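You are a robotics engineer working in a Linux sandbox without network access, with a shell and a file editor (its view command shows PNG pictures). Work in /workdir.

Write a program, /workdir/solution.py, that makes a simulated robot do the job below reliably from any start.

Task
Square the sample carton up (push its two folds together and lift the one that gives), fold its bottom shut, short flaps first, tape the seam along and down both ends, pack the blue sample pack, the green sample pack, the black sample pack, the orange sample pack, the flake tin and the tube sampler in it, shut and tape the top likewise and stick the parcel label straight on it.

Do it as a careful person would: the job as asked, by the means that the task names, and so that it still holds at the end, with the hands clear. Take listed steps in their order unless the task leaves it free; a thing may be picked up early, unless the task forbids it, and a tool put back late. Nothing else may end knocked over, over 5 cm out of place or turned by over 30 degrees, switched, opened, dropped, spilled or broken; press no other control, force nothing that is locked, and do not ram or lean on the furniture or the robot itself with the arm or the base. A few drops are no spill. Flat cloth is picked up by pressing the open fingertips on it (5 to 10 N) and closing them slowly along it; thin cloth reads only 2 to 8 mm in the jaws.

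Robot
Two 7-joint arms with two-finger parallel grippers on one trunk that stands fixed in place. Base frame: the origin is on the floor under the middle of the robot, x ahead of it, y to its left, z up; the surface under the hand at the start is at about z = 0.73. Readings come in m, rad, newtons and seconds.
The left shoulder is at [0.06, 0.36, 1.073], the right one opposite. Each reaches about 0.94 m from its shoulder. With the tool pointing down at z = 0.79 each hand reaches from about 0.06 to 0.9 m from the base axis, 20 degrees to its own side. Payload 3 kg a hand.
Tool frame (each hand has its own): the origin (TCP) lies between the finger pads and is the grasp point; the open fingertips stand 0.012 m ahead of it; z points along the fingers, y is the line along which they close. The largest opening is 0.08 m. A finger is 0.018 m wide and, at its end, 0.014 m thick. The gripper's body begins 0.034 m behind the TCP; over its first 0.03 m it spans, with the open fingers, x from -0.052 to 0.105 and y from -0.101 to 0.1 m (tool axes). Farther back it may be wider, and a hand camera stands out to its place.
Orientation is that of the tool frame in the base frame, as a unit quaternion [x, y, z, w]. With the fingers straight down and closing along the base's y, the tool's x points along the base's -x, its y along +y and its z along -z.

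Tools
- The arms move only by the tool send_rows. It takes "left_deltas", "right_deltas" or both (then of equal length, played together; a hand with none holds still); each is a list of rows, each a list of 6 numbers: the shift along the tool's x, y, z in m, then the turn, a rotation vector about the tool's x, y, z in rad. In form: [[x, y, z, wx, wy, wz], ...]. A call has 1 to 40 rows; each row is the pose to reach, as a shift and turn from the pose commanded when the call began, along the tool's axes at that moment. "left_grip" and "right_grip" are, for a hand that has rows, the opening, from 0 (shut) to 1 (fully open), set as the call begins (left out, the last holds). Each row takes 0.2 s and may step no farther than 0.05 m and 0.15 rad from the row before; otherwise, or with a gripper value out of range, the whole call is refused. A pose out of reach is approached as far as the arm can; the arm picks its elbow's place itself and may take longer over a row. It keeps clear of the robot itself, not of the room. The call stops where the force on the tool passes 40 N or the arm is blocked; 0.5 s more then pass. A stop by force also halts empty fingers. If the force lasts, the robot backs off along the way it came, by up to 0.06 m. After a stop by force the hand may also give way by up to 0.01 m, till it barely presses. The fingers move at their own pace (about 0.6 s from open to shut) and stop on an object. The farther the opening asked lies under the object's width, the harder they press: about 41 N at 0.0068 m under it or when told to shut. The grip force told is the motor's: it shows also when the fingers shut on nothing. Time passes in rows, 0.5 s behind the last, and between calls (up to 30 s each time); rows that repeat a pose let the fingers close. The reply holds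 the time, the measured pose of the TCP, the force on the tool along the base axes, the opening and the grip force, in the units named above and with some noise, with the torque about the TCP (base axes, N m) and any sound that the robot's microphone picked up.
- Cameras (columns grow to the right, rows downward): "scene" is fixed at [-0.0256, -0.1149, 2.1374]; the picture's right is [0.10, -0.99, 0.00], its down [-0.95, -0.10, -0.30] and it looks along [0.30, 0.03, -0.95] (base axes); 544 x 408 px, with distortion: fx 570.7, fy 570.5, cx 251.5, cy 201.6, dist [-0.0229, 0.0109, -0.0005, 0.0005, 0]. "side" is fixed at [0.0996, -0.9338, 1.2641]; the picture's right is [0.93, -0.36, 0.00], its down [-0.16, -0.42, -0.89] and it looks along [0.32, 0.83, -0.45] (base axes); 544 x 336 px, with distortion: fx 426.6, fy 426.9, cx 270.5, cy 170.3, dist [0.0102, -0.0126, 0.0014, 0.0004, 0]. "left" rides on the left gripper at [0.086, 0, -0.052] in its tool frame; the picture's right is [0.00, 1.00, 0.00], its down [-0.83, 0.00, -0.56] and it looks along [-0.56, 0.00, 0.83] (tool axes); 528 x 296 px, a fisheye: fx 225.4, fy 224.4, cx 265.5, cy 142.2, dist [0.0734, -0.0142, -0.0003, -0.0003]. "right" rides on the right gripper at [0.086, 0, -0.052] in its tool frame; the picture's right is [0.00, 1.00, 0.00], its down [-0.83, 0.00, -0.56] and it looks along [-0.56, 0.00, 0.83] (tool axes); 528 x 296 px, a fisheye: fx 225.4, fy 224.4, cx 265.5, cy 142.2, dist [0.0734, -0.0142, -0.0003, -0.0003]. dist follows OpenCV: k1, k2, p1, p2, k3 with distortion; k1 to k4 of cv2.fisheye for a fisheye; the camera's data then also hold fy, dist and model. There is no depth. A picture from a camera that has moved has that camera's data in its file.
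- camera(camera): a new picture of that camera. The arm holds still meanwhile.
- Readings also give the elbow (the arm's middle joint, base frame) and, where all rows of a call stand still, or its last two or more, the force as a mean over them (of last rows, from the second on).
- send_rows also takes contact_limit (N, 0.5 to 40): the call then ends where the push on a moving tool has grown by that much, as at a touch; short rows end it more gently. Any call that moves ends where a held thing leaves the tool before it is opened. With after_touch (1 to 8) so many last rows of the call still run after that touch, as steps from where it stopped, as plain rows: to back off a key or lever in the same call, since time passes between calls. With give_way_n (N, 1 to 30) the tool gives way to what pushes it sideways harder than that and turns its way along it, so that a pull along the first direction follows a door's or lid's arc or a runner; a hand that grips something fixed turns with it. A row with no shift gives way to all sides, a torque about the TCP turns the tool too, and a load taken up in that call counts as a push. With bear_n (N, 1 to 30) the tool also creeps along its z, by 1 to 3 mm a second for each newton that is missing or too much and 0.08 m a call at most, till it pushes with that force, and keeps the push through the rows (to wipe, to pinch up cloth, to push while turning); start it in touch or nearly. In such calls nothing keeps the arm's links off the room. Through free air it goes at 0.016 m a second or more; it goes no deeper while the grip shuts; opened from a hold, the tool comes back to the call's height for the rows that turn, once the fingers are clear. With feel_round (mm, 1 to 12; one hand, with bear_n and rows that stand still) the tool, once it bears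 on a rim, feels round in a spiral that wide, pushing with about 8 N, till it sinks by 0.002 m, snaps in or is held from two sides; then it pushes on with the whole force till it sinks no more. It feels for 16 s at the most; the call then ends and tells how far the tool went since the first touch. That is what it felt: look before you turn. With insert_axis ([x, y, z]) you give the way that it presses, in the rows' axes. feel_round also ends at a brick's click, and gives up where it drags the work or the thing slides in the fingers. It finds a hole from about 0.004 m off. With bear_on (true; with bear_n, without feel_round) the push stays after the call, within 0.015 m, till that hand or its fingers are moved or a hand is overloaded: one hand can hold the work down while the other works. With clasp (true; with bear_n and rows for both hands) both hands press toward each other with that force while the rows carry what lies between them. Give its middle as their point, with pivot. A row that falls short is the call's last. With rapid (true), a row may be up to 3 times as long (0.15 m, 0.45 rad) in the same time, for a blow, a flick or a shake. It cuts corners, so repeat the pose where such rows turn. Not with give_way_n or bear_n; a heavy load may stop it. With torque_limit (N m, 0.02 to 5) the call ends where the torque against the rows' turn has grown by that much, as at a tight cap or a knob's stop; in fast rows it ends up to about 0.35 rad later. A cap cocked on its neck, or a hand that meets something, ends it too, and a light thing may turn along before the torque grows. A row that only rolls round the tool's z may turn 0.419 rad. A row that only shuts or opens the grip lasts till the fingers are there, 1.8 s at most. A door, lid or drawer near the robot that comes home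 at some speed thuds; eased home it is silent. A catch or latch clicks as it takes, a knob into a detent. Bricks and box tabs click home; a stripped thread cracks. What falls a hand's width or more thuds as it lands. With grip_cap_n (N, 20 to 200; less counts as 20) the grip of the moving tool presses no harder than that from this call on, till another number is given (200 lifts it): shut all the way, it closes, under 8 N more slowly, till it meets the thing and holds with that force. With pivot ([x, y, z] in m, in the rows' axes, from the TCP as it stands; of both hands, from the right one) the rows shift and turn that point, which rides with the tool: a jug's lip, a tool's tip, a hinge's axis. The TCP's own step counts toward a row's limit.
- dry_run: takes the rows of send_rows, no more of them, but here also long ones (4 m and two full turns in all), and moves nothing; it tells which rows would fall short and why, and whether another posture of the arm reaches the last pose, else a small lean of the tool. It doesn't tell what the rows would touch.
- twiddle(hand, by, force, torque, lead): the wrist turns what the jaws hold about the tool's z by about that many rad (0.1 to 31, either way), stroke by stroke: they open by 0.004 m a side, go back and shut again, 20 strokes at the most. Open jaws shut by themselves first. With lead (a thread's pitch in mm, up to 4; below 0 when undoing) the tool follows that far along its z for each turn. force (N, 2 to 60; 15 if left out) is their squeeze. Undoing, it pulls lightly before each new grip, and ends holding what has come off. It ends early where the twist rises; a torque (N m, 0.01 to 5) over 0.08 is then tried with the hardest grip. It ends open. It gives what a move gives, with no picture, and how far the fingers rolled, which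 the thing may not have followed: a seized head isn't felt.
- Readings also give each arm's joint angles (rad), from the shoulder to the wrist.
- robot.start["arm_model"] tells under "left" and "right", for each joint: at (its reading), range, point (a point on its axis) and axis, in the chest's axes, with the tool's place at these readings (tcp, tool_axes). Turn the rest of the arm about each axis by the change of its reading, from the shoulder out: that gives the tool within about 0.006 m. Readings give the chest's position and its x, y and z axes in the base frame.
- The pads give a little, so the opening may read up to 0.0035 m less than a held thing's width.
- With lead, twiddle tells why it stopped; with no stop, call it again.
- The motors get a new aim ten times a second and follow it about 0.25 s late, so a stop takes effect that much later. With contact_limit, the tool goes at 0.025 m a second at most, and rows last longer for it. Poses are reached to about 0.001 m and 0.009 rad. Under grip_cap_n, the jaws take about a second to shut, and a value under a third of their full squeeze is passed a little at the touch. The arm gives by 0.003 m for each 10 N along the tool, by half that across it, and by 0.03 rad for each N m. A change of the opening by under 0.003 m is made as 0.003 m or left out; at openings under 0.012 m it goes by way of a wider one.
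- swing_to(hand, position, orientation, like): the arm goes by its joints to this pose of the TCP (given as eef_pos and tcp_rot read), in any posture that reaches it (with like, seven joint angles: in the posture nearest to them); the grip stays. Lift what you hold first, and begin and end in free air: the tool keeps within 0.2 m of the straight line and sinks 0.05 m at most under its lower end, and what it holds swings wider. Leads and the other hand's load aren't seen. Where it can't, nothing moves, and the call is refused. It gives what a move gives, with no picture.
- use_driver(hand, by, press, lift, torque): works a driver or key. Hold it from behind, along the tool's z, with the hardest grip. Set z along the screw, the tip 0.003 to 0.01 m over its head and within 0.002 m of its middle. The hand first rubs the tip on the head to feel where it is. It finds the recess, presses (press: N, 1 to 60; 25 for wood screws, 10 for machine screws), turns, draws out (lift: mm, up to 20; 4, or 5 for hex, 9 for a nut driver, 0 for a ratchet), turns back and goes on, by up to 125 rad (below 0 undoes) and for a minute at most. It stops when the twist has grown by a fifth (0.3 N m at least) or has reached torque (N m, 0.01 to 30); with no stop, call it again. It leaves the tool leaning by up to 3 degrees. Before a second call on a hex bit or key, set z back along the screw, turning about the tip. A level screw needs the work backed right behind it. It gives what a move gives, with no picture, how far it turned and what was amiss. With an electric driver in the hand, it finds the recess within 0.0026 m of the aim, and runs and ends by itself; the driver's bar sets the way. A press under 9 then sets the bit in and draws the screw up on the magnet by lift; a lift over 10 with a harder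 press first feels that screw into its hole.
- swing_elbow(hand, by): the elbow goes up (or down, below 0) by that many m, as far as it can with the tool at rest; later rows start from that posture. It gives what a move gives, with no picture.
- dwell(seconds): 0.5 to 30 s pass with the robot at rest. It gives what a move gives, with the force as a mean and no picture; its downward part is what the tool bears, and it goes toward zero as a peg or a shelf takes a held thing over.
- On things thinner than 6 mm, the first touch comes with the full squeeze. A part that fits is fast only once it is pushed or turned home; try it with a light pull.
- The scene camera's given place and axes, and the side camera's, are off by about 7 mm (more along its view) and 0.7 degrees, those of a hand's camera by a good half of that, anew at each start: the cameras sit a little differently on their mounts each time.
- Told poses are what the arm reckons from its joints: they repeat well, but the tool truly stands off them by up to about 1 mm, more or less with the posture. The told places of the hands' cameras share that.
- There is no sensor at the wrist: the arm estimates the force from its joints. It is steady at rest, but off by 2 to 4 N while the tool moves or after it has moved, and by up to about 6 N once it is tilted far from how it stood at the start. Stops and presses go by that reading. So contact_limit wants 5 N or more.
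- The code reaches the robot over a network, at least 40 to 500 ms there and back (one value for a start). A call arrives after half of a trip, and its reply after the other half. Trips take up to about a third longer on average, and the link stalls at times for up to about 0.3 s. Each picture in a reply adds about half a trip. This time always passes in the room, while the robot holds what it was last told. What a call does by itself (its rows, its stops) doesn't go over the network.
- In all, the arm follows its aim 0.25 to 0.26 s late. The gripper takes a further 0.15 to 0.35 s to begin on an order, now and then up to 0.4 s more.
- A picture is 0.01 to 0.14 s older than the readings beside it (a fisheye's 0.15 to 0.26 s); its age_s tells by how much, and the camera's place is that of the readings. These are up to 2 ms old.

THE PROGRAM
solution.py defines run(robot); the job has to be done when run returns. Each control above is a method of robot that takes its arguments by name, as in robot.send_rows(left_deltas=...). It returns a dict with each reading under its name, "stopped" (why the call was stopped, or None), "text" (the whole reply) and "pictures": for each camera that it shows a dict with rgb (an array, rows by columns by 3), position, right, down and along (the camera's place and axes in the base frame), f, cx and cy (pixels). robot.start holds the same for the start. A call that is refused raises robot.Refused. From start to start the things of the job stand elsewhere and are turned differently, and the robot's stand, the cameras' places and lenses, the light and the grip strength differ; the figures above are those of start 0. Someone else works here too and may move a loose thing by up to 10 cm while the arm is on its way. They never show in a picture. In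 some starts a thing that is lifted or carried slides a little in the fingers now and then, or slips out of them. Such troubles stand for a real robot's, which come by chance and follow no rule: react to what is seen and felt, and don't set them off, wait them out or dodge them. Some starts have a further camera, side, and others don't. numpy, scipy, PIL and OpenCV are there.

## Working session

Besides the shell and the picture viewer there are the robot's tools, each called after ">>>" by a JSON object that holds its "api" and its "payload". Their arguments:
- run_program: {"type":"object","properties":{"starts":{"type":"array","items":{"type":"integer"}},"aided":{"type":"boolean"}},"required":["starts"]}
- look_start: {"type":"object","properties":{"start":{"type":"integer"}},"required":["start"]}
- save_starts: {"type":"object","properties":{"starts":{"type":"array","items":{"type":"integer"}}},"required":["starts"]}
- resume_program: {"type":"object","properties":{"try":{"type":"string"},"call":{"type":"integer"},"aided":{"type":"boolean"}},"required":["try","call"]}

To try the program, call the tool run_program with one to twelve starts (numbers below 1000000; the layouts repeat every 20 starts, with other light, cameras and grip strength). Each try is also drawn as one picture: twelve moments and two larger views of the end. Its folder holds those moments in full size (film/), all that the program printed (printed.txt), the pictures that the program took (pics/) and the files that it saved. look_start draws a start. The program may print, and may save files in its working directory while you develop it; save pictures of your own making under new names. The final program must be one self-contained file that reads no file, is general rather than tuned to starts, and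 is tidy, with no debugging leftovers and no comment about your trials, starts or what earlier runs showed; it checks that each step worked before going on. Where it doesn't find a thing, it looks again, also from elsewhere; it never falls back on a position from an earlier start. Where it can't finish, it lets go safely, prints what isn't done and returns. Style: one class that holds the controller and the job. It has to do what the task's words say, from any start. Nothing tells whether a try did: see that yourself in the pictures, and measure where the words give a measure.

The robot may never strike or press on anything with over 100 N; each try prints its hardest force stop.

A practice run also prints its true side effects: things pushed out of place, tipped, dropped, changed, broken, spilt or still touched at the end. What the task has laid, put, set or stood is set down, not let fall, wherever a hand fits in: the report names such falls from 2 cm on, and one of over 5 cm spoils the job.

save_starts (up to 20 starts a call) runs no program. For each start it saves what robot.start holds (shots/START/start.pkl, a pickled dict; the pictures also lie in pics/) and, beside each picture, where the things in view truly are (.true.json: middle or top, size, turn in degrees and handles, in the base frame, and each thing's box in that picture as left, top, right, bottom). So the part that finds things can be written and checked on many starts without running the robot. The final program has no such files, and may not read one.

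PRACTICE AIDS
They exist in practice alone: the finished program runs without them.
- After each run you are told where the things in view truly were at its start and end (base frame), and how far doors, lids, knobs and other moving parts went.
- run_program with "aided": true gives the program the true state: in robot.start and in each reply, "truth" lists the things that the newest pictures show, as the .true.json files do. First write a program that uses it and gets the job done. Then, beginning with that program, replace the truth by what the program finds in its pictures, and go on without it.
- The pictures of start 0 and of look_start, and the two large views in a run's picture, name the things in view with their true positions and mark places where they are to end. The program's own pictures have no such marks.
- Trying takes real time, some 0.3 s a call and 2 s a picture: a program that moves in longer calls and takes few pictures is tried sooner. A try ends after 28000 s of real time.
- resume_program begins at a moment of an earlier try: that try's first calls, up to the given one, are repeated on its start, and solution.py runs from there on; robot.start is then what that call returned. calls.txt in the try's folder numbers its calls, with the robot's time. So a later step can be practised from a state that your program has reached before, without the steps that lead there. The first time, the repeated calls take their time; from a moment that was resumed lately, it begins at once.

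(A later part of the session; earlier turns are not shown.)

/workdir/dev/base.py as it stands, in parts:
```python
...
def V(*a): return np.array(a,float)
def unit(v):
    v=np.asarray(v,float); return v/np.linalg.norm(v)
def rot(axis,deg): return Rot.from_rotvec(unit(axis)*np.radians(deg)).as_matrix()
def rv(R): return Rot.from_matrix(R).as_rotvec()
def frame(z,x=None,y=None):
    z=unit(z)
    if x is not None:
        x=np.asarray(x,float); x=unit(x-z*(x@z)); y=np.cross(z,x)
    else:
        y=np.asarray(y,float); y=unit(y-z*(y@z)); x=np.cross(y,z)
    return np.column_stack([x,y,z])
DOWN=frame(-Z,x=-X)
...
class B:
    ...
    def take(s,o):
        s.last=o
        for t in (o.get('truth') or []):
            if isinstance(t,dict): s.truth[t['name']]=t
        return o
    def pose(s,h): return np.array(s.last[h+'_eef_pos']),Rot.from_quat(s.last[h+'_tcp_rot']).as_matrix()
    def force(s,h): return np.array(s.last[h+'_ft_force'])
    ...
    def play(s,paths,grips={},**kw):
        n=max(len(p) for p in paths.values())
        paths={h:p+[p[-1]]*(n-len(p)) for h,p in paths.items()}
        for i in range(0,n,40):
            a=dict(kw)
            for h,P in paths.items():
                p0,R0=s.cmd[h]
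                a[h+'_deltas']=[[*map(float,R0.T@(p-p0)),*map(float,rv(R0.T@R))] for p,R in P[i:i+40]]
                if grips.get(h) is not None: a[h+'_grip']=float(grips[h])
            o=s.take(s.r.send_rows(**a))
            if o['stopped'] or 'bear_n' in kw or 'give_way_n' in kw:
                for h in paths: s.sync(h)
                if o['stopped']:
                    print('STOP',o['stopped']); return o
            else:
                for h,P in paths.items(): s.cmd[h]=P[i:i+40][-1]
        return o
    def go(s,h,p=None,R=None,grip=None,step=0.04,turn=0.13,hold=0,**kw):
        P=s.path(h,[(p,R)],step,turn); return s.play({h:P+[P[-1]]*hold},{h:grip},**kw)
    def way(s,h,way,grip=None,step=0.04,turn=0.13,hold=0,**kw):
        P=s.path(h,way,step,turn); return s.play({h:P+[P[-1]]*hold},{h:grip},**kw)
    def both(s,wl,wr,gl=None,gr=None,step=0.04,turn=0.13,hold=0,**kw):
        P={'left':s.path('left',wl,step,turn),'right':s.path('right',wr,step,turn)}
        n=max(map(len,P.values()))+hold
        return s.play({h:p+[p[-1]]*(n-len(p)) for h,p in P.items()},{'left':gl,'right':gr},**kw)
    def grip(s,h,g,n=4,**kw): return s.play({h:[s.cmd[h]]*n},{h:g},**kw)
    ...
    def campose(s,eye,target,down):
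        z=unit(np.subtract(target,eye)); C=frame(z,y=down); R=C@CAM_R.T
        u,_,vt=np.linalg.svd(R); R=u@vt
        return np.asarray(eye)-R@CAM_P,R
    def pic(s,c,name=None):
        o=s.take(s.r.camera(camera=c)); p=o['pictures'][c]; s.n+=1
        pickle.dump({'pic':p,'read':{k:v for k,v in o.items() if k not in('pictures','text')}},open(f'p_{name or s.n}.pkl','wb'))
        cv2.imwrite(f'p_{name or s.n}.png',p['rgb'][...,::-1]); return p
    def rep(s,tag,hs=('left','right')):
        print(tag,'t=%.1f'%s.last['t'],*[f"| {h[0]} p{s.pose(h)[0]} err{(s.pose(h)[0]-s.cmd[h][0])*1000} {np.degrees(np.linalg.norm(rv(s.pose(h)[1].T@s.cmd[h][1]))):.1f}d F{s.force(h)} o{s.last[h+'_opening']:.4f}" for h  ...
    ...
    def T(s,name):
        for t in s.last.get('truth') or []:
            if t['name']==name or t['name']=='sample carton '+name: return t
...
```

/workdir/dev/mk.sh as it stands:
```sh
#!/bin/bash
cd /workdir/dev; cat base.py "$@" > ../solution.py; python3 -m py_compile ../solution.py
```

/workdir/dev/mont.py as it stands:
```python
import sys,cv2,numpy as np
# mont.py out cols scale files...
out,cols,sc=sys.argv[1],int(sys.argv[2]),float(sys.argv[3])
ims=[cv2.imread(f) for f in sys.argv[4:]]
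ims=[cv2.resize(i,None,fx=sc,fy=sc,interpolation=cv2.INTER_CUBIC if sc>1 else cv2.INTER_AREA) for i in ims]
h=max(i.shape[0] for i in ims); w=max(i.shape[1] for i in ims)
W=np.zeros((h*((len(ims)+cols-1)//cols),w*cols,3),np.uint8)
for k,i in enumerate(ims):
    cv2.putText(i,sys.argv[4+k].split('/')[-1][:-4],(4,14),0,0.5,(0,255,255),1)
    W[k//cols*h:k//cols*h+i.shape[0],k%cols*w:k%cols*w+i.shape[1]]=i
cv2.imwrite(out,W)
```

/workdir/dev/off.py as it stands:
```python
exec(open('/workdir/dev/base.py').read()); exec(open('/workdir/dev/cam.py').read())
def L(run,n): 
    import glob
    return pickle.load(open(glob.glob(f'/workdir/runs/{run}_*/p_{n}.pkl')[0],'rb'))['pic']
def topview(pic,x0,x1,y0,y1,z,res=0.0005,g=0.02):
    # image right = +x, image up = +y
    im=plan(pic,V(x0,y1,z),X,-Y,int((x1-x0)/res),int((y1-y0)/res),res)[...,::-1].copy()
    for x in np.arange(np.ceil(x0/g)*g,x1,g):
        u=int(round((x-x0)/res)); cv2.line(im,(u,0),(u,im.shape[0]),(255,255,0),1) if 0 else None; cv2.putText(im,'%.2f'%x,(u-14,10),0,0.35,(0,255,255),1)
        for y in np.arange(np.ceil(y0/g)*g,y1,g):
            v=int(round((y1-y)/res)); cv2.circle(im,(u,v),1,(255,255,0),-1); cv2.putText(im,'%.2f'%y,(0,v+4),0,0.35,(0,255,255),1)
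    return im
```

>>> {"api": "run_program", "payload": {"starts": [0], "aided": true}}

```text
start 0: the program ran to its end; ended at 34 s after 17 calls; force stops 0; side effects: wj gun is still touched; picture: runs/007_start0/film.png
truly, at the start (base frame, m): sample carton middle [0.381, 0.001, 0.732], turned -91.0 degrees; sample pack middle [0.251, 0.193, 0.752], turned -1.0 degrees; sample carton inside top [0.336, 0.002, 0.813], turned -91.0 degrees; sample pack middle [0.339, 0.192, 0.752], turned -1.0 degrees; sample pack middle [0.427, 0.191, 0.752], turned -1.0 degrees; sample pack middle [0.515, 0.19, 0.752], turned -1.0 degrees; flake tin middle [0.304, 0.314, 0.753], turned -91.0 degrees; tube sampler middle [0.454, 0.313, 0.757], turned -91.0 degrees; parcel label middle [0.423, -0.515, 0.805], turned -90.0 degrees; sample carton back top flap middle [0.47, -0.16, 0.741], turned to 0.0 degrees (shut 90.0, open 0.0); sample carton front top flap middle [0.472, 0.0, 0.732], turned to 0.0 degrees (shut 90.0, open 0.0); sample carton left top flap middle [0.469, 0.035, 0.738], turned to 0.0 degrees (shut 90.0, open 0.0); sample carton back wall middle [0.378, -0.159, 0.741], turned to 178.0 degrees (shut 90.0, open 0.0); carton leaflet middle [0.714, -0.033, 0.863], turned -82.0 degrees; sample carton left wall middle [0.382, 0.036, 0.738], turned to 2.0 degrees (shut 90.0, open 0.0); sample carton right wall middle [0.378, -0.194, 0.735], turned to 2.0 degrees (shut 90.0, open 0.0)
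truly, at the end (base frame, m): sample carton middle [0.381, 0.001, 0.732], turned -91.0 degrees; sample pack middle [0.251, 0.193, 0.752], turned -1.0 degrees; sample carton inside top [0.336, 0.002, 0.813], turned -91.0 degrees; sample pack middle [0.339, 0.192, 0.752], turned -1.0 degrees; sample pack middle [0.427, 0.191, 0.752], turned -1.0 degrees; sample pack middle [0.515, 0.19, 0.752], turned -1.0 degrees; flake tin middle [0.304, 0.314, 0.753], turned -91.0 degrees; tube sampler middle [0.454, 0.313, 0.757], turned -91.0 degrees; parcel label middle [0.423, -0.515, 0.805], turned -90.0 degrees; red tape gun middle [0.363, -0.362, 0.838], turned 3.0 degrees; label feeder middle [0.449, -0.515, 0.767], turned -90.0 degrees; sample carton right bottom flap middle [0.29, -0.192, 0.735], turned to -0.0 degrees (shut 90.0, open 0.0); sample carton right wall middle [0.378, -0.194, 0.735], turned to 2.0 degrees (shut 90.0, open 0.0); sample carton back bottom flap middle [0.287, -0.157, 0.741], turned to 0.0 degrees (shut 90.0, open 0.0); sample carton back wall middle [0.378, -0.159, 0.741], turned to 178.0 degrees (shut 90.0, open 0.0); sample carton right top flap middle [0.465, -0.195, 0.735], turned to -0.0 degrees (shut 90.0, open 0.0)
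truly, parts that move: sample carton back top flap turns from 90 (shut) to 0 (open) degrees: 0 at the start, 0 to 0 on the way, 0 at the end; sample carton front top flap turns from 90 (shut) to 0 (open) degrees: 0 at the start, 0 to 0 on the way, 0 at the end; sample carton left top flap turns from 90 (shut) to 0 (open) degrees: 0 at the start, 0 to 0 on the way, 0 at the end; sample carton back wall turns from 90 (shut) to 0 (open) degrees: 178 at the start, 178 to 178 on the way, 178 at the end; sample carton left wall turns from 90 (shut) to 0 (open) degrees: 2 at the start, 2 to 2 on the way, 2 at the end; sample carton right wall turns from 90 (shut) to 0 (open) degrees: 2 at the start, 2 to 2 on the way, 2 at the end; sample carton right bottom flap turns from 90 (shut) to 0 (open) degrees: -0 at the start, -0 to -0 on the way, -0 at the end; sample carton back bottom flap turns from 90 (shut) to 0 (open) degrees: 0 at the start, 0 to 0 on the way, 0 at the end
at t=10.4 | r p[ 0.3129 -0.3811  0.7562] err[-0.0397 -0.4028  0.2   ] 0.1d F[-1.6 -1.1 -0.3] o0.0480
[0.17, -0.08, 0.03]
shut t=13.2 | r p[ 0.3129 -0.381   0.7562] err[-0.0397 -0.3028  0.2   ] 0.2d F[-0.1 -0.2 -0.4] o0.0218
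41.5 [0.0, -0.12, -0.02]
0.004 [-0.2 -0.8 -4.6] [0.08, 0.34, -0.11] 0.0218 [0.361, -0.361, 0.761] 1 [0.731, 0.792]
0.008 [-0.2 -1.1 -5.2] [-0.1, 0.35, 0.03] 0.0218 [0.361, -0.361, 0.767] 0 [0.737, 0.796]
0.012 [-0.9 -0.8 -5.3] [0.13, 0.22, 0.01] 0.0218 [0.361, -0.361, 0.771] 0 [0.741, 0.8]
0.02 [-1.3 -0.2 -4.8] [-0.08, 0.27, -0.11] 0.0218 [0.361, -0.361, 0.779] 0 [0.749, 0.809]
0.03 [-0.4 -0.9 -5.9] [-0.02, 0.35, -0.15] 0.0218 [0.361, -0.361, 0.789] 0 [0.759, 0.819]
0.04 [ 0.1  0.2 -4.9] [-0.09, 0.49, -0.01] 0.0218 [0.361, -0.361, 0.798] 0 [0.768, 0.828]
0.05 [-0.3  0.6 -5. ] [-0.13, 0.24, -0.14] 0.0218 [0.361, -0.361, 0.809] 0 [0.779, 0.839]
0.06 [-0.5 -1.1 -4.9] [0.06, 0.28, 0.03] 0.0218 [0.361, -0.361, 0.819] 0 [0.789, 0.849]
0.08 [-0.5 -0.2 -5.9] [-0.16, 0.25, -0.12] 0.0218 [0.363, -0.362, 0.838] 0 [0.808, 0.869]
0.1 [-0.4 -0.1 -5.8] [-0.16, 0.26, -0.12] 0.0218 [0.363, -0.362, 0.838] 0 [0.808, 0.869]
```

```bash
cd /workdir/runs/007*; tail -5 calls.txt; python3 -c "
import pickle;r=pickle.load(open('p_s.pkl','rb'))['read'];print({k:v for k,v in r.items() if 'right' in k})"; python3 ../../dev/mont.py ../../v/a.png 1 1.6 p_s.png
```

```text
13 27.7 s send_rows
14 29.9 s send_rows
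15 32.6 s send_rows
16 33.6 s send_rows
17 33.9 s camera
{}
```

View /workdir/v/a.png

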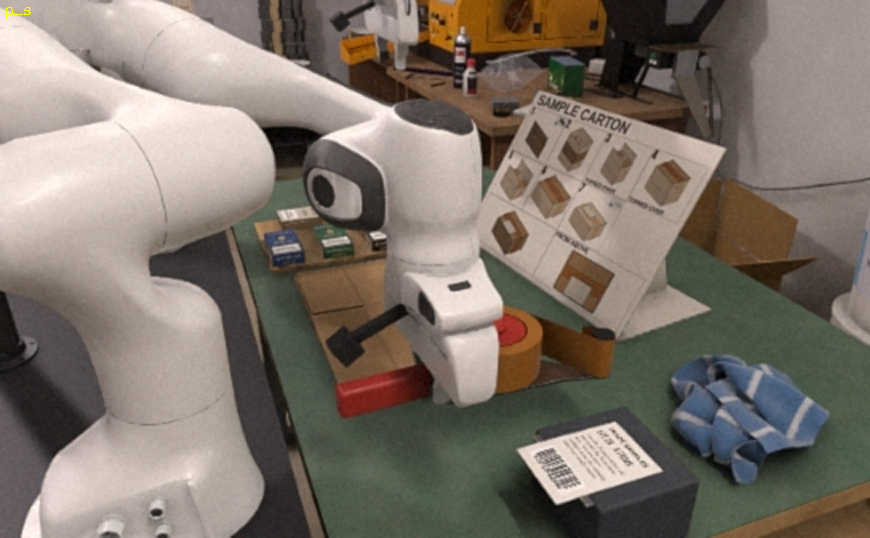

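```bash
cd /workdir/dev && python3 - <<'E'
s=open('base.py').read()
s=s.replace("""        s.last=o
        for t""","""        s.last={**s.last,**o}
        odd=[l for l in o.get('text','').split('\\n') if l and not l.startswith(('t:','left_','right_','chest','taken','right joints','left joints','truth'))]
        if odd: print('   !',' / '.join(odd)[:260])
        for t""").replace("print('STOP',o['stopped']); return o","return o")
s=s.replace("{k:v for k,v in o.items() if k not in","{k:v for k,v in s.last.items() if k not in")
open('base.py','w').write(s)
E
cat > kin.py <<'E'
class Arm:
    def __init__(s,m,chest):
        s.q0=np.array(m['at']); s.lo,s.hi=np.array(m['range']).T
        s.pt=np.array(m['point'])+chest; s.ax=np.array([unit(a) for a in m['axis']])
        s.p=np.array(m['tcp'])+chest; s.R=np.array(m['tool_axes']).T
    def fk(s,q):
        R=np.eye(3); t=np.zeros(3); P=[];A=[]
        Rs=Rot.from_rotvec(s.ax*(q-s.q0)[:,None]).as_matrix()
        for Ri,pt,ax in zip(Rs,s.pt,s.ax):
            P.append(R@pt+t); A.append(R@ax); t=t+R@(pt-Ri@pt); R=R@Ri
        return R@s.p+t,R@s.R,np.array(P),np.array(A)
    def ik(s,p,R,q,n=60,mid=0.1):
        q=np.array(q,float); c=(s.lo+s.hi)/2; w=(s.hi-s.lo)/2
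        for i in range(n):
            pp,RR,P,A=s.fk(q); e=np.r_[p-pp,0.3*rv(R@RR.T)]
            J=np.vstack([np.cross(A,pp-P).T,0.3*A.T]); Ji=J.T@np.linalg.inv(J@J.T+1e-4*np.eye(6))
            x=(q-c)/w; dq=Ji@e+(np.eye(7)-Ji@J)@(-mid*x**5*3)
            q=np.clip(q+dq*min(1,0.3/(np.abs(dq).max()+1e-9)),s.lo,s.hi)
            if np.linalg.norm(e)<3e-4 and i>n//6: break
        return q,np.linalg.norm(e),np.minimum(q-s.lo,s.hi-q)
E
cat >> off.py <<'E'
exec(open('/workdir/dev/kin.py').read())
S0=pickle.load(open('/workdir/shots/0/start.pkl','rb'))
ARM={h:Arm(S0['arm_model'][h],np.array(S0['chest position'])) for h in('left','right')}
def track(h,poses,q=None,sub=6):
    A=ARM[h]; q=A.q0.copy() if q is None else q; p,R=A.fk(q)[:2]; out=[]
    for p1,R1 in poses:
        w=rv(R.T@R1); worst=0
        for k in range(1,sub+1):
            q,e,m=A.ik(p+(p1-p)*k/sub,R@Rot.from_rotvec(w*k/sub).as_matrix(),q,n=25); worst=max(worst,e)
        out.append((q,worst,m)); p,R=p1,R1
    return out
E
python3 - <<'E'
exec(open('off.py').read())
r=pickle.load(open('/workdir/runs/007_start0/p_s.pkl','rb'))['read']
print(ARM['right'].fk(np.array([0.243, -0.003, -0.234, 2.625, 1.578, 1.559, -0.267]))[:2])
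print(track('right',[(V(0.313,-0.381,z),DOWN) for z in (0.756,0.8,0.836,0.856)]))
# gun stroke feasibility
ROL=V(0.232,-0.033,0); PG=V(0.044,0,0); Rg=frame(-Z,x=-X)
for c in [(0.36,-0.08),(0.45,-0.08),(0.45,0.03),(0.58,0)]:
 for psi in (-45,-30,-15,0,15,30,45):
  res=[]
  for top in (0.835,0.915):
    f=rot(Z,psi)@X; C=V(*c,top)
    def gun(s,dz,pitch):
        G=rot(Z,psi)@rot(Y,pitch)@np.column_stack([X,Z,-Y]); return C+f*s+Z*dz+G@(PG-ROL),G@Rg
    W=[gun(0.15,0.05,90),gun(0.128,-0.05,92),gun(0.115,0.012,85),gun(0,0.012,70),gun(-0.115,0.012,50),gun(-0.128,-0.05,40),gun(-0.128,-0.05,80)]
    o=track('right',W,sub=4); res.append('e%.3f m%.2f j%d'%(max(x[1] for x in o[1:]),min(x[2].min() for x in o),np.array([x[2] for x in o]).min(0).argmin()+1))
  print(c,psi,res)
E
```

```text
(array([ 0.4483, -0.1507,  1.0192]), array([[-0.7078,  0.7064,  0.0032],
       [ 0.0065,  0.0019,  1.    ],
       [ 0.7064,  0.7078, -0.0059]]))
[(array([-0.375 ,  0.3087,  0.4708,  3.0342,  0.691 , -0.218 , -0.6029]), np.float64(0.011533176225336606), array([2.4874, 1.4191, 2.3915, 0.0027, 2.1713, 0.3579, 2.6798])), (array([ 0.236 , -0.0288, -0.4514,  3.0369, -0.3853,  0.0344,  0.1696]), np.float64(0.06773902794421478), array([2.6264, 1.6991, 2.4109, 0.    , 2.4771, 0.6103, 1.9074])), (array([ 0.89  , -0.7065, -1.4548,  3.0369, -1.3525,  0.7216,  0.7546]), np.float64(0.06344873452567508), array([1.9723, 1.0214, 1.4075, 0.    , 1.5098, 1.2975, 1.3224])), (array([ 0.8151, -0.8803, -1.3766,  3.0369, -1.3169,  0.8972,  0.7204]), np.float64(0.019372146955363198), array([2.0473, 0.8476, 1.4857, 0.    , 1.5454, 1.4731, 1.3566]))]
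(0.36, -0.08) -45 ['e0.044 m0.00 j4', 'e0.084 m0.00 j2']
(0.36, -0.08) -30 ['e0.043 m0.00 j4', 'e0.138 m0.00 j2']
(0.36, -0.08) -15 ['e0.155 m0.00 j4', 'e0.269 m0.00 j2']
(0.36, -0.08) 0 ['e0.510 m0.00 j3', 'e0.274 m0.00 j2']
(0.36, -0.08) 15 ['e0.863 m0.00 j2', 'e0.941 m0.00 j1']
(0.36, -0.08) 30 ['e0.036 m0.00 j4', 'e0.032 m0.00 j4']
(0.36, -0.08) 45 ['e0.000 m0.19 j4', 'e0.000 m0.14 j4']
(0.45, -0.08) -45 ['e0.116 m0.00 j5', 'e0.123 m0.00 j2']
(0.45, -0.08) -30 ['e0.074 m0.00 j5', 'e0.147 m0.00 j5']
(0.45, -0.08) -15 ['e0.046 m0.00 j4', 'e0.051 m0.00 j4']
(0.45, -0.08) 0 ['e0.119 m0.00 j4', 'e1.034 m0.00 j1']
(0.45, -0.08) 15 ['e0.025 m0.00 j4', 'e0.087 m0.00 j4']
(0.45, -0.08) 30 ['e0.000 m0.18 j4', 'e0.000 m0.12 j4']
(0.45, -0.08) 45 ['e0.000 m0.45 j4', 'e0.000 m0.42 j4']
(0.45, 0.03) -45 ['e0.283 m0.00 j5', 'e0.122 m0.00 j2']
(0.45, 0.03) -30 ['e0.178 m0.00 j5', 'e0.141 m0.00 j5']
(0.45, 0.03) -15 ['e0.057 m0.00 j5', 'e0.058 m0.00 j5']
(0.45, 0.03) 0 ['e0.000 m0.06 j4', 'e0.000 m0.01 j4']
(0.45, 0.03) 15 ['e0.000 m0.06 j4', 'e0.018 m0.00 j4']
(0.45, 0.03) 30 ['e0.000 m0.20 j4', 'e0.000 m0.13 j4']
(0.45, 0.03) 45 ['e0.000 m0.44 j4', 'e0.000 m0.39 j4']
(0.58, 0) -45 ['e0.079 m0.00 j5', 'e0.184 m0.00 j5']
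(0.58, 0) -30 ['e0.032 m0.00 j5', 'e0.071 m0.00 j5']
(0.58, 0) -15 ['e0.000 m0.33 j5', 'e0.000 m0.22 j5']
(0.58, 0) 0 ['e0.000 m0.28 j4', 'e0.000 m0.20 j4']
(0.58, 0) 15 ['e0.000 m0.36 j4', 'e0.000 m0.29 j4']
(0.58, 0) 30 ['e0.022 m0.18 j2', 'e0.022 m0.27 j2']
(0.58, 0) 45 ['e0.067 m0.15 j2', 'e0.067 m0.20 j2']
```

```bash
cd /workdir/dev && cat > e7.py <<'E'
def run(robot):
    b=B(robot)
    b.go('right',V(0.35,-0.5,1.1)); b.pic('side'); 
    g=b.truth['red tape gun']; print(g); a=np.radians(g['yaw']); ex=V(np.cos(a),np.sin(a),0); ey=np.cross(Z,ex); H=V(*g['handles'][0])
    G0=np.column_stack([ex,ey,Z]); PG=V(0.044,0,-0.002)
    R=frame(-Z,x=-ex); p=H+G0@PG
    b.go('right',p+Z*0.07,R,grip=0.6); b.go('right',p,R,step=0.015,hold=3)
    b.grip('right',0,n=7)
    b.way('right',[(p+Z*0.07,R),(p+V(0.15,0.03,0.25),R)],step=0.02,hold=2); b.rep('up',['right'])
    Rg=G0.T@R; ROL=V(0.232,-0.033,0); f=unit(V(1,1,0)); n=np.cross(Z,f)
    def gun(rol,pitch):
        G=rot(Z,45)@rot(Y,pitch)@np.column_stack([X,Z,-Y]); return rol+G@(PG-ROL),G@Rg
    rol=V(0.47,-0.05,0.78)
    RL=rot(f,8)@frame(-Z,x=n); pl=V(0.34,0.02,0.757)
    b.go('left',pl+Z*0.05,RL); b.go('left',pl,RL,step=0.01,hold=1)
    b.go('left',hold=10,bear_n=12,bear_on=True); b.rep('bear',['left'])
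    b.go('right',*gun(rol+Z*0.1,55),step=0.03,turn=0.1,hold=2); b.rep('up45',['right']); print(b.last['right_joint angles'])
    b.go('right',*gun(rol,55),step=0.02,hold=1)
    rol[2]=0.765
    b.go('right',*gun(rol,55),step=0.005,hold=3); f0=b.force('right'); m0=V(*b.last['right_moment'])
    b.pic('side','s0'); b.pic('left','l0')
    def show(): print(rol,'F',(b.force('right')-f0)@np.column_stack([f,n,Z]),'M %.2f'%((b.last['right_moment']-m0)@n),b.last['right_opening'])
    for k in range(14):
        rol=rol-Z*0.002; b.go('right',*gun(rol,55),hold=3); show()
        if (b.force('right')-f0)[2]>4: break
    b.pic('left','l1')
    for k in range(6):
        rol=rol-f*0.02; b.go('right',*gun(rol,55),step=0.004,hold=3); show()
    b.pic('side','s2'); b.pic('left','l2'); b.pic('right','h3'); print([t for t in b.last['truth'] if 'tape' in t['name']])
E
./mk.sh e7.py
```

```text
(no output)
```

>>> {"api": "run_program", "payload": {"starts": [0], "aided": true}}

```text
start 0: the program ran to its end; ended at 60 s after 29 calls; force stops 0; side effects: wj carton left bottom is still touched; wj gun is still touched; picture: runs/008_start0/film.png
truly, at the start (base frame, m): sample carton middle [0.381, 0.001, 0.732], turned -91.0 degrees; sample pack middle [0.251, 0.193, 0.752], turned -1.0 degrees; sample carton inside top [0.336, 0.002, 0.813], turned -91.0 degrees; sample pack middle [0.339, 0.192, 0.752], turned -1.0 degrees; sample pack middle [0.427, 0.191, 0.752], turned -1.0 degrees; sample pack middle [0.515, 0.19, 0.752], turned -1.0 degrees; flake tin middle [0.304, 0.314, 0.753], turned -91.0 degrees; tube sampler middle [0.454, 0.313, 0.757], turned -91.0 degrees; parcel label middle [0.423, -0.515, 0.805], turned -90.0 degrees; sample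 carton back top flap middle [0.47, -0.16, 0.741], turned to 0.0 degrees (shut 90.0, open 0.0); sample carton front top flap middle [0.472, 0.0, 0.732], turned to 0.0 degrees (shut 90.0, open 0.0); sample carton left top flap middle [0.469, 0.035, 0.738], turned to 0.0 degrees (shut 90.0, open 0.0); sample carton back wall middle [0.378, -0.159, 0.741], turned to 178.0 degrees (shut 90.0, open 0.0); carton leaflet middle [0.714, -0.033, 0.863], turned -82.0 degrees; sample carton left wall middle [0.382, 0.036, 0.738], turned to 2.0 degrees (shut 90.0, open 0.0); sample carton right wall middle [0.378, -0.194, 0.735], turned to 2.0 degrees (shut 90.0, open 0.0)
truly, at the end (base frame, m): sample carton middle [0.381, 0.001, 0.732], turned -91.0 degrees; sample pack middle [0.251, 0.193, 0.752], turned -1.0 degrees; sample carton inside top [0.336, 0.002, 0.813], turned -91.0 degrees; sample pack middle [0.339, 0.192, 0.752], turned -1.0 degrees; sample pack middle [0.427, 0.191, 0.752], turned -1.0 degrees; sample pack middle [0.515, 0.19, 0.752], turned -1.0 degrees; flake tin middle [0.304, 0.314, 0.753], turned -91.0 degrees; parcel label middle [0.423, -0.515, 0.805], turned -90.0 degrees; sample carton left wall middle [0.382, 0.036, 0.738], turned to 2.0 degrees (shut 90.0, open 0.0); sample carton left bottom flap middle [0.294, 0.038, 0.738], turned to 0.3 degrees (shut 90.0, open 0.0); sample carton front bottom flap middle [0.29, 0.003, 0.732], turned to 0.0 degrees (shut 90.0, open 0.0); red tape gun middle [0.358, -0.161, 0.899], turned 45.0 degrees; sample carton left top flap middle [0.469, 0.035, 0.738], turned to 0.3 degrees (shut 90.0, open 0.0); sample carton front top flap middle [0.472, 0.0, 0.732], turned to 0.0 degrees (shut 90.0, open 0.0);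 sample carton back wall middle [0.378, -0.159, 0.741], turned to 178.0 degrees (shut 90.0, open 0.0); sample carton back bottom flap middle [0.287, -0.157, 0.741], turned to 0.0 degrees (shut 90.0, open 0.0)
truly, parts that move: sample carton back top flap turns from 90 (shut) to 0 (open) degrees: 0 at the start, 0 to 0 on the way, 0 at the end; sample carton front top flap turns from 90 (shut) to 0 (open) degrees: 0 at the start, 0 to 0 on the way, 0 at the end; sample carton left top flap turns from 90 (shut) to 0 (open) degrees: 0 at the start, 0 to 0.3 on the way, 0.3 at the end; sample carton back wall turns from 90 (shut) to 0 (open) degrees: 178 at the start, 178 to 178 on the way, 178 at the end; sample carton left wall turns from 90 (shut) to 0 (open) degrees: 2 at the start, 2 to 2 on the way, 2 at the end; sample carton right wall turns from 90 (shut) to 0 (open) degrees: 2 at the start, 2 to 2 on the way, 2 at the end; sample carton right bottom flap turns from 90 (shut) to 0 (open) degrees: -0 at the start, -0 to -0 on the way, -0 at the end; sample carton back bottom flap turns from 90 (shut) to 0 (open) degrees: 0 at the start, 0 to 0 on the way, 0 at the end
{'name': 'red tape gun', 'centre': [0.361, -0.361, 0.759], 'size': [0.307, 0.125, 0.058], 'yaw': 3.0, 'tilt': 0, 'foot_top_z': [0.73, 0.788], 'handles': [[0.269, -0.383, 0.759]]}
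up t=19.1 | r p[ 0.4627 -0.3509  1.0074] err[-0.2397 -0.2028  0.4   ] 0.4d F[-1.1  0.1 -4.8] o0.0218
bear t=26.9 | l p[0.3399 0.0202 0.7541] err[0. 0. 0.] 0.0d F[-0.3  1.9 11.9] o0.0798
up45 t=31.3 | r p[ 0.4117 -0.1064  1.053 ] err[ 0.2487 -0.6797  0.0714] 0.4d F[-4.1 -2.4 -5.1] o0.0218
[-1.868, -0.627, 1.887, 2.145, 1.314, 2.423, -0.175]
[ 0.47  -0.05   0.763] F [ 0.5657  0.5657 -0.1   ] M 0.16 0.0218
[ 0.47  -0.05   0.761] F [-0.7071  0.5657 -0.1   ] M 0.14 0.0218
[ 0.47  -0.05   0.759] F [-0.3536  0.9192 -0.1   ] M 0.00 0.0218
[ 0.47  -0.05   0.757] F [-0.6364  1.3435  1.5   ] M 0.06 0.0218
[ 0.47  -0.05   0.755] F [-0.9192  0.3536  4.2   ] M -0.18 0.0218
[ 0.4559 -0.0641  0.755 ] F [1.2728 0.     4.3   ] M -0.42 0.0218
[ 0.4417 -0.0783  0.755 ] F [-0.0707  0.0707  3.2   ] M -0.18 0.0218
[ 0.4276 -0.0924  0.755 ] F [0.8485 0.8485 4.6   ] M -0.32 0.0218
[ 0.4134 -0.1066  0.755 ] F [ 1.0607 -0.3536  4.1   ] M -0.35 0.0218
[ 0.3993 -0.1207  0.755 ] F [0.495  0.6364 3.9   ] M -0.40 0.0218
[ 0.3851 -0.1349  0.755 ] F [-0.495   0.0707  6.9   ] M -0.40 0.0218
[{'name': 'red tape gun', 'centre': [0.358, -0.161, 0.899], 'size': [0.307, 0.125, 0.058], 'yaw': 45.0, 'tilt': 90, 'foot_top_z': [0.738, 1.06], 'handles': [[0.31, -0.21, 0.965]]}]
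```

```bash
cd /workdir/runs/008*; python3 ../../dev/mont.py ../../v/a.png 3 1.1 p_s0.png p_s2.png p_h3.png p_l0.png p_l1.png p_l2.png; tail -1 calls.txt
```

```text
29 60.0 s camera
```

View /workdir/v/a.png

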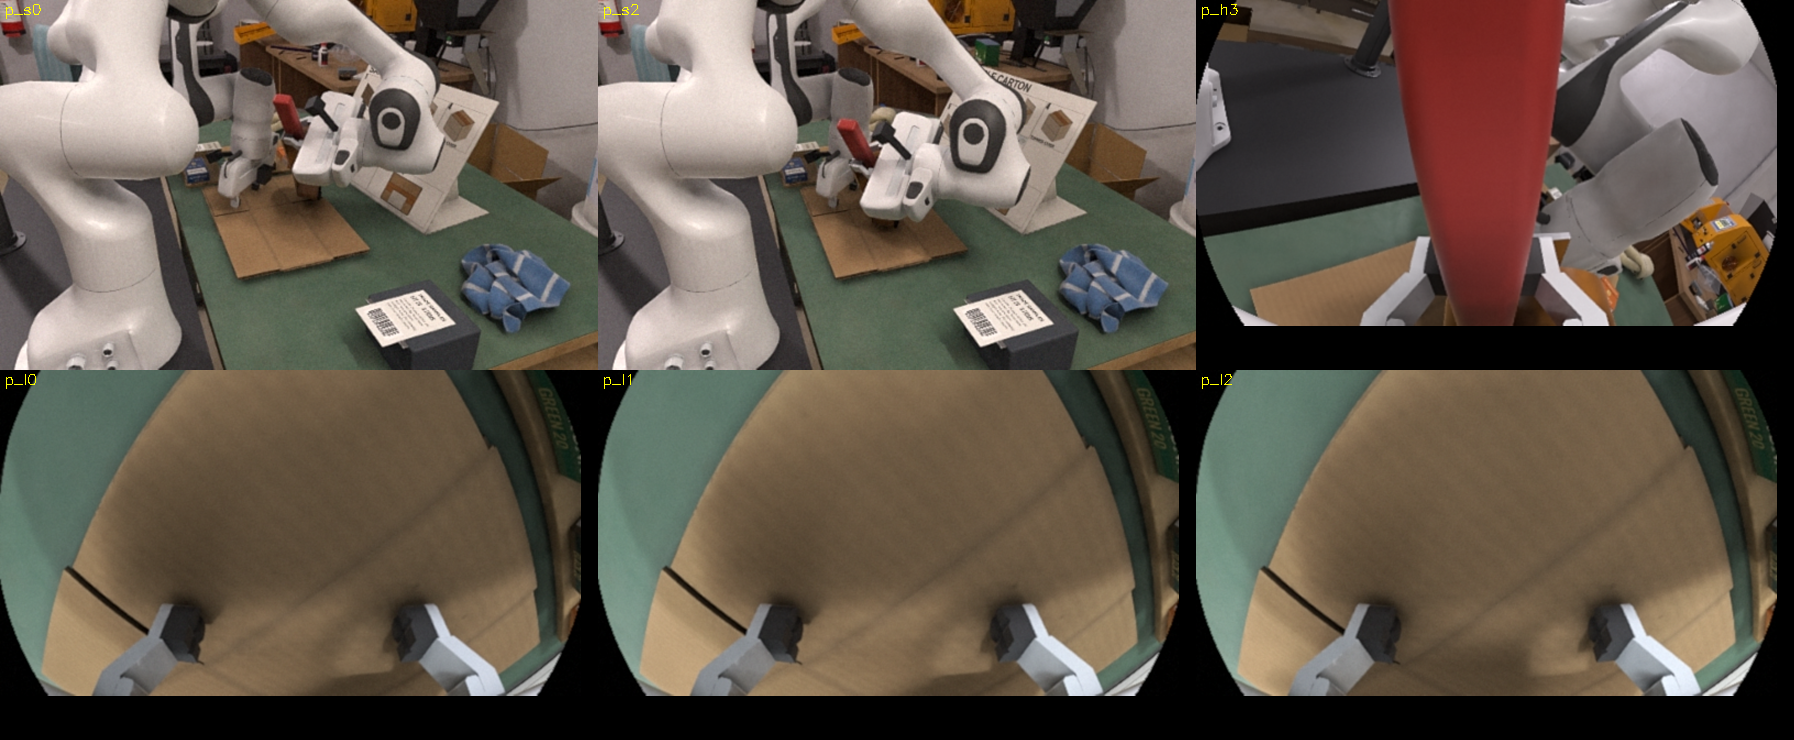

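```bash
cd /workdir/dev && cat > e8.py <<'E'
def run(robot):
    b=B(robot)
    f=unit(V(1,1,0)); n=np.cross(Z,f); ROL=V(0.232,-0.033,0); PG=V(0.044,0,-0.002); Rg=frame(-Z,x=-X)
    def gun(rol,pitch):
        G=rot(Z,45)@rot(Y,pitch)@np.column_stack([X,Z,-Y]); return rol+G@(PG-ROL),G@Rg
    rol=V(0.3851,-0.1349,0.755)
    b.go('left',b.cmd['left'][0]+Z*0.06+n*0.05)
    b.go('left',*b.campose(rol+f*0.03+n*0.19+Z*0.11,rol+f*0.03+Z*0.03,-n+Z),hold=3); b.pic('left','l0')
    b.go('right',*gun(rol+Z*0.03,55),step=0.005,hold=3);  f0=b.force('right'); m0=V(*b.last['right_moment']); b.pic('left','l1')
    def show(): print(rol,'F',(b.force('right')-f0)@np.column_stack([f,n,Z]),'M %.2f'%((b.last['right_moment']-m0)@n),b.last['right_opening'])
    rol=rol+f*0.08
    b.go('right',*gun(rol+Z*0.01,75),step=0.02,hold=3)
    for k in range(8):
        b.go('right',*gun(rol,75),step=0.002,hold=3); show()
        if (b.force('right')-f0)[2]>11: break
        rol=rol-Z*0.002
    b.pic('left','l2')
    for k in range(4):
        rol=rol-f*0.02; b.go('right',*gun(rol,75),step=0.004,hold=3); show()
    b.pic('left','l3')
    rol=rol+Z*0.03; b.go('right',*gun(rol,75),step=0.004,hold=3); show(); b.pic('left','l4'); b.pic('side','s')
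E
./mk.sh e8.py
```

```text
(no output)
```

>>> {"api": "resume_program", "payload": {"try": "008_start0", "call": 26, "aided": true}}

```text
start 0: the program ran to its end; ended at 87 s after 16 calls; force stops 0; side effects: wj gun is still touched; picture: runs/009_start0/film.png
truly, at the start (base frame, m): sample carton middle [0.381, 0.001, 0.732], turned -91.0 degrees; sample pack middle [0.251, 0.193, 0.752], turned -1.0 degrees; sample carton inside top [0.336, 0.002, 0.813], turned -91.0 degrees; sample pack middle [0.339, 0.192, 0.752], turned -1.0 degrees; sample pack middle [0.427, 0.191, 0.752], turned -1.0 degrees; sample pack middle [0.515, 0.19, 0.752], turned -1.0 degrees; flake tin middle [0.304, 0.314, 0.753], turned -91.0 degrees; tube sampler middle [0.454, 0.313, 0.757], turned -91.0 degrees; parcel label middle [0.423, -0.515, 0.805], turned -90.0 degrees; sample carton back top flap middle [0.47, -0.16, 0.741], turned to 0.0 degrees (shut 90.0, open 0.0); sample carton front top flap middle [0.472, 0.0, 0.732], turned to 0.0 degrees (shut 90.0, open 0.0); sample carton left top flap middle [0.469, 0.035, 0.738], turned to 0.0 degrees (shut 90.0, open 0.0); sample carton back wall middle [0.378, -0.159, 0.741], turned to 178.0 degrees (shut 90.0, open 0.0); carton leaflet middle [0.714, -0.033, 0.863], turned -82.0 degrees; sample carton left wall middle [0.382, 0.036, 0.738], turned to 2.0 degrees (shut 90.0, open 0.0); sample carton right wall middle [0.378, -0.194, 0.735], turned to 2.0 degrees (shut 90.0, open 0.0)
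truly, at the end (base frame, m): sample carton middle [0.381, 0.001, 0.732], turned -91.0 degrees; sample pack middle [0.251, 0.193, 0.752], turned -1.0 degrees; sample carton inside top [0.336, 0.002, 0.813], turned -91.0 degrees; sample pack middle [0.339, 0.192, 0.752], turned -1.0 degrees; sample pack middle [0.427, 0.191, 0.752], turned -1.0 degrees; sample pack middle [0.515, 0.19, 0.752], turned -1.0 degrees; flake tin middle [0.304, 0.314, 0.753], turned -91.0 degrees; tube sampler middle [0.454, 0.313, 0.757], turned -91.0 degrees; parcel label middle [0.423, -0.515, 0.805], turned -90.0 degrees; red tape gun middle [0.394, -0.126, 0.93], turned 46.0 degrees; sample carton front bottom flap middle [0.29, 0.003, 0.732], turned to 0.0 degrees (shut 90.0, open 0.0); sample carton left wall middle [0.382, 0.036, 0.738], turned to 2.0 degrees (shut 90.0, open 0.0); sample carton left bottom flap middle [0.294, 0.038, 0.738], turned to 0.3 degrees (shut 90.0, open 0.0); sample carton back wall middle [0.378, -0.159, 0.741], turned to 178.0 degrees (shut 90.0, open 0.0); sample carton back bottom flap middle [0.287, -0.157, 0.741], turned to 0.0 degrees (shut 90.0, open 0.0); sample carton front top flap middle [0.472, 0.0, 0.732], turned to 0.1 degrees (shut 90.0, open 0.0)
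truly, parts that move: sample carton back top flap turns from 90 (shut) to 0 (open) degrees: 0 at the start, 0 to 0 on the way, 0 at the end; sample carton front top flap turns from 90 (shut) to 0 (open) degrees: 0 at the start, 0 to 0.1 on the way, 0.1 at the end; sample carton left top flap turns from 90 (shut) to 0 (open) degrees: 0 at the start, 0 to 0.3 on the way, 0.3 at the end; sample carton back wall turns from 90 (shut) to 0 (open) degrees: 178 at the start, 178 to 178 on the way, 178 at the end; sample carton left wall turns from 90 (shut) to 0 (open) degrees: 2 at the start, 2 to 2 on the way, 2 at the end; sample carton right wall turns from 90 (shut) to 0 (open) degrees: 2 at the start, 2 to 2 on the way, 2 at the end; sample carton right bottom flap turns from 90 (shut) to 0 (open) degrees: -0 at the start, -0 to -0 on the way, -0 at the end; sample carton back bottom flap turns from 90 (shut) to 0 (open) degrees: 0 at the start, 0 to 0 on the way, 0 at the end
[ 0.4417 -0.0783  0.755 ] F [-1.5556 -0.7071 20.3   ] M 0.03 0.0218
[ 0.4275 -0.0925  0.755 ] F [ 3.4648  1.0607 16.3   ] M -0.79 0.0218
[ 0.4134 -0.1066  0.755 ] F [ 3.0406  0.7778 17.1   ] M -0.66 0.0218
[ 0.3992 -0.1208  0.755 ] F [ 2.4042  0.2828 16.6   ] M -0.87 0.0218
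[ 0.3851 -0.1349  0.755 ] F [ 3.7477  1.0607 12.8   ] M -0.31 0.0218
[ 0.3851 -0.1349  0.785 ] F [-0.1414  1.8385 -0.1   ] M -0.15 0.0218
```

```bash
cd /workdir/runs/009*; python3 ../../dev/mont.py ../../v/a.png 3 1.2 p_l0.png p_l1.png p_l2.png p_l3.png p_l4.png p_s.png; tail -1 calls.txt
```

```text
42 86.7 s camera
```

View /workdir/v/a.png

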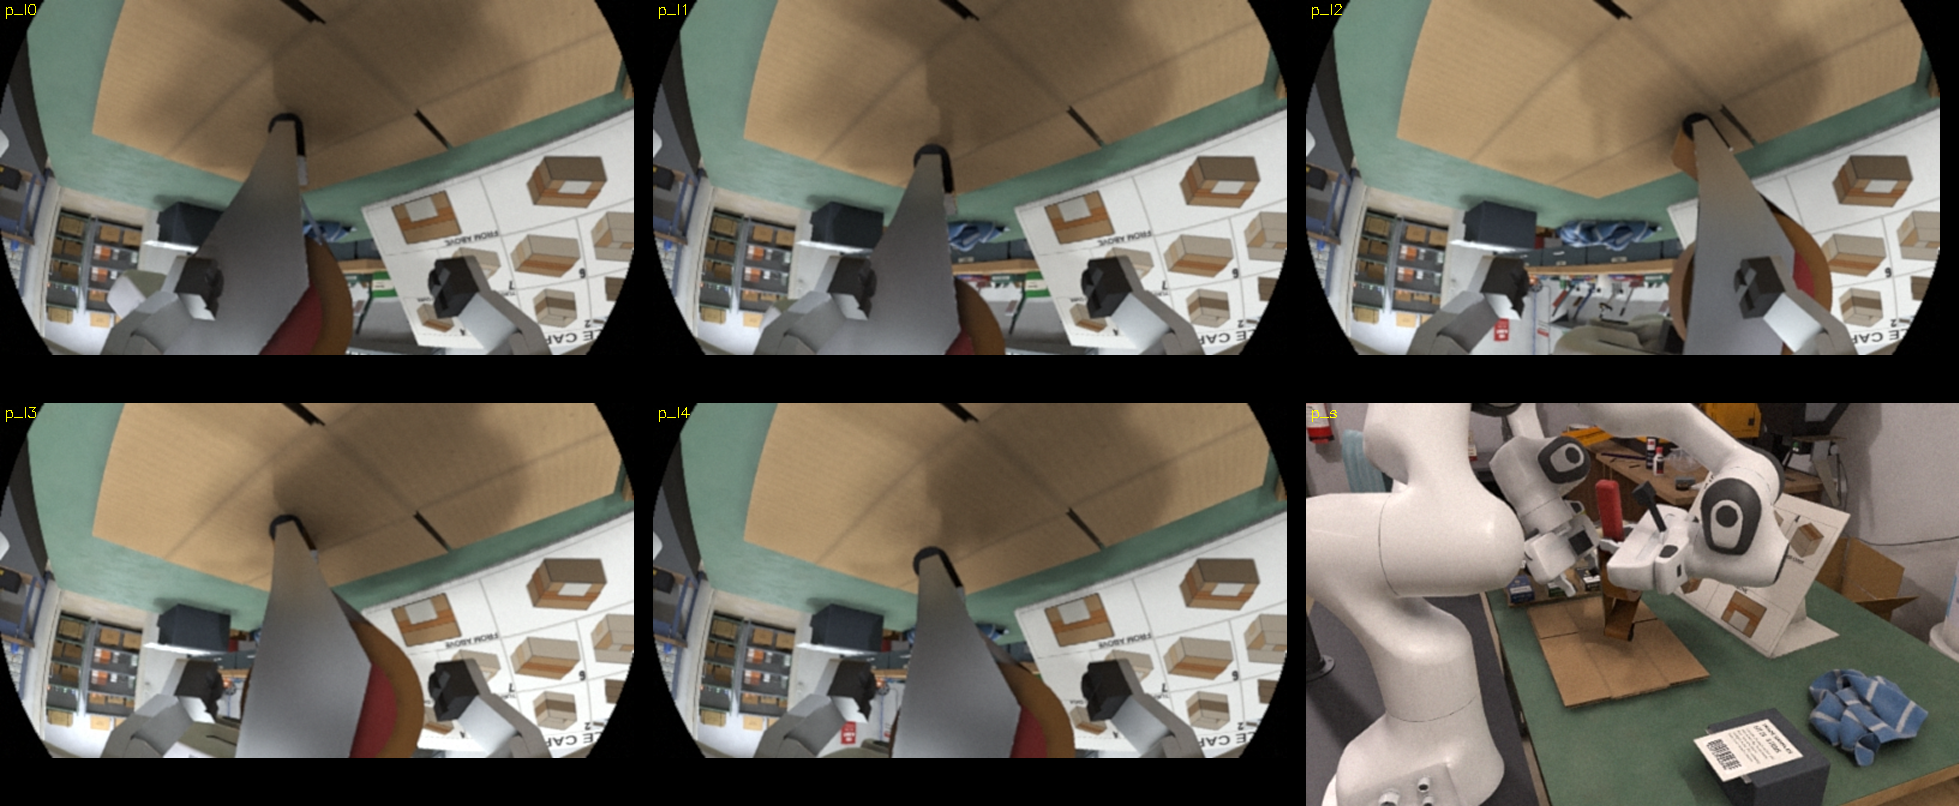

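```bash
cd /workdir/dev
cat > e9.py <<'E'
def run(robot):
    b=B(robot)
    b.both([(V(0.42,0.12,1.02),DOWN)],[(V(0.42,-0.3,1.1),DOWN)],gl=0.5)
    p,R=b.campose(V(0.40,-0.16,1.06),V(0.40,0.12,1.08),Z); b.go('right',p,R,hold=3); b.rep('a'); b.pic('right','a')
    b.go('left',V(0.42,0.08,1.02),rot(Z,-90)@DOWN,hold=3); b.rep('b'); b.pic('right','b')
E
./mk.sh e9.py
```

```text
(no output)
```

>>> {"api": "run_program", "payload": {"starts": [9]}}

```text
start 9: the program ran to its end; ended at 12 s after 5 calls; force stops 0; side effects: none; picture: runs/010_start9/film.png
truly, at the start (base frame, m): sample carton middle [0.627, 0.044, 0.732], turned -91.0 degrees; sample pack middle [0.517, 0.25, 0.752], turned 1.0 degrees; sample carton inside top [0.582, 0.044, 0.813], turned -91.0 degrees; sample pack middle [0.605, 0.252, 0.752], turned 1.0 degrees; sample pack middle [0.693, 0.253, 0.752], turned 1.0 degrees; sample pack middle [0.781, 0.255, 0.752], turned 1.0 degrees; flake tin middle [0.567, 0.373, 0.753], turned -89.0 degrees; tube sampler middle [0.717, 0.375, 0.757], turned -89.0 degrees; parcel label middle [0.656, -0.461, 0.805], turned -94.0 degrees; sample carton back bottom flap middle [0.533, -0.115, 0.741], turned to 0.0 degrees (shut 90.0, open 0.0); sample carton back wall middle [0.625, -0.116, 0.741], turned to 178.0 degrees (shut 90.0, open 0.0); sample carton right bottom flap middle [0.537, -0.15, 0.735], turned to -0.0 degrees (shut 90.0, open 0.0); red tape gun middle [0.673, -0.291, 0.759], turned -6.0 degrees; sample carton back top flap middle [0.716, -0.117, 0.741], turned to 0.0 degrees (shut 90.0, open 0.0); sample carton front bottom flap middle [0.535, 0.045, 0.732], turned to 0.0 degrees (shut 90.0, open 0.0);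 sample carton left bottom flap middle [0.54, 0.08, 0.738], turned to 0.0 degrees (shut 90.0, open 0.0)
truly, at the end (base frame, m): sample carton middle [0.627, 0.044, 0.732], turned -91.0 degrees; sample pack middle [0.517, 0.25, 0.752], turned 1.0 degrees; sample carton inside top [0.582, 0.044, 0.813], turned -91.0 degrees; sample pack middle [0.605, 0.252, 0.752], turned 1.0 degrees; sample pack middle [0.693, 0.253, 0.752], turned 1.0 degrees; sample pack middle [0.781, 0.255, 0.752], turned 1.0 degrees; flake tin middle [0.567, 0.373, 0.753], turned -89.0 degrees; tube sampler middle [0.717, 0.375, 0.757], turned -89.0 degrees; parcel label middle [0.656, -0.461, 0.805], turned -94.0 degrees; sample carton left bottom flap middle [0.54, 0.08, 0.738], turned to 0.0 degrees (shut 90.0, open 0.0); sample carton front bottom flap middle [0.535, 0.045, 0.732], turned to 0.0 degrees (shut 90.0, open 0.0); sample carton left wall middle [0.627, 0.079, 0.738], turned to 2.0 degrees (shut 90.0, open 0.0); sample carton back bottom flap middle [0.533, -0.115, 0.741], turned to 0.0 degrees (shut 90.0, open 0.0); sample carton right bottom flap middle [0.537, -0.15, 0.735], turned to -0.0 degrees (shut 90.0, open 0.0); sample carton back wall middle [0.625, -0.116, 0.741], turned to 178.0 degrees (shut 90.0, open 0.0); sample carton left top flap middle [0.714, 0.078, 0.738], turned to 0.0 degrees (shut 90.0, open 0.0)
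truly, parts that move: sample carton back bottom flap turns from 90 (shut) to 0 (open) degrees: 0 at the start, 0 to 0 on the way, 0 at the end; sample carton back wall turns from 90 (shut) to 0 (open) degrees: 178 at the start, 178 to 178 on the way, 178 at the end; sample carton right bottom flap turns from 90 (shut) to 0 (open) degrees: -0 at the start, -0 to -0 on the way, -0 at the end; sample carton back top flap turns from 90 (shut) to 0 (open) degrees: 0 at the start, 0 to 0 on the way, 0 at the end; sample carton front bottom flap turns from 90 (shut) to 0 (open) degrees: 0 at the start, 0 to 0 on the way, 0 at the end; sample carton left bottom flap turns from 90 (shut) to 0 (open) degrees: 0 at the start, 0 to 0 on the way, 0 at the end; sample carton left wall turns from 90 (shut) to 0 (open) degrees: 2 at the start, 2 to 2 on the way, 2 at the end; sample carton left top flap turns from 90 (shut) to 0 (open) degrees: 0 at the start, 0 to 0 on the way, 0 at the end
a t=7.4 | l p[0.4207 0.1211 1.02  ] err[0.7 1.1 0. ] 0.1d F[ 0.1 -2.  -2.4] o0.0400 | r p[ 0.3997 -0.0718  1.1083] err[-0.3     0.1504 -0.1487] 0.3d F[-1.5 -0.2  3. ] o0.0800
b t=12.1 | l p[0.4204 0.0802 1.0202] err[0.4 0.2 0.2] 0.2d F[ 2.3 -1.  -2.4] o0.0400 | r p[ 0.3997 -0.0717  1.1085] err[-0.3     0.2504  0.0513] 0.3d F[-1.4 -0.6  2.3] o0.0800
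```

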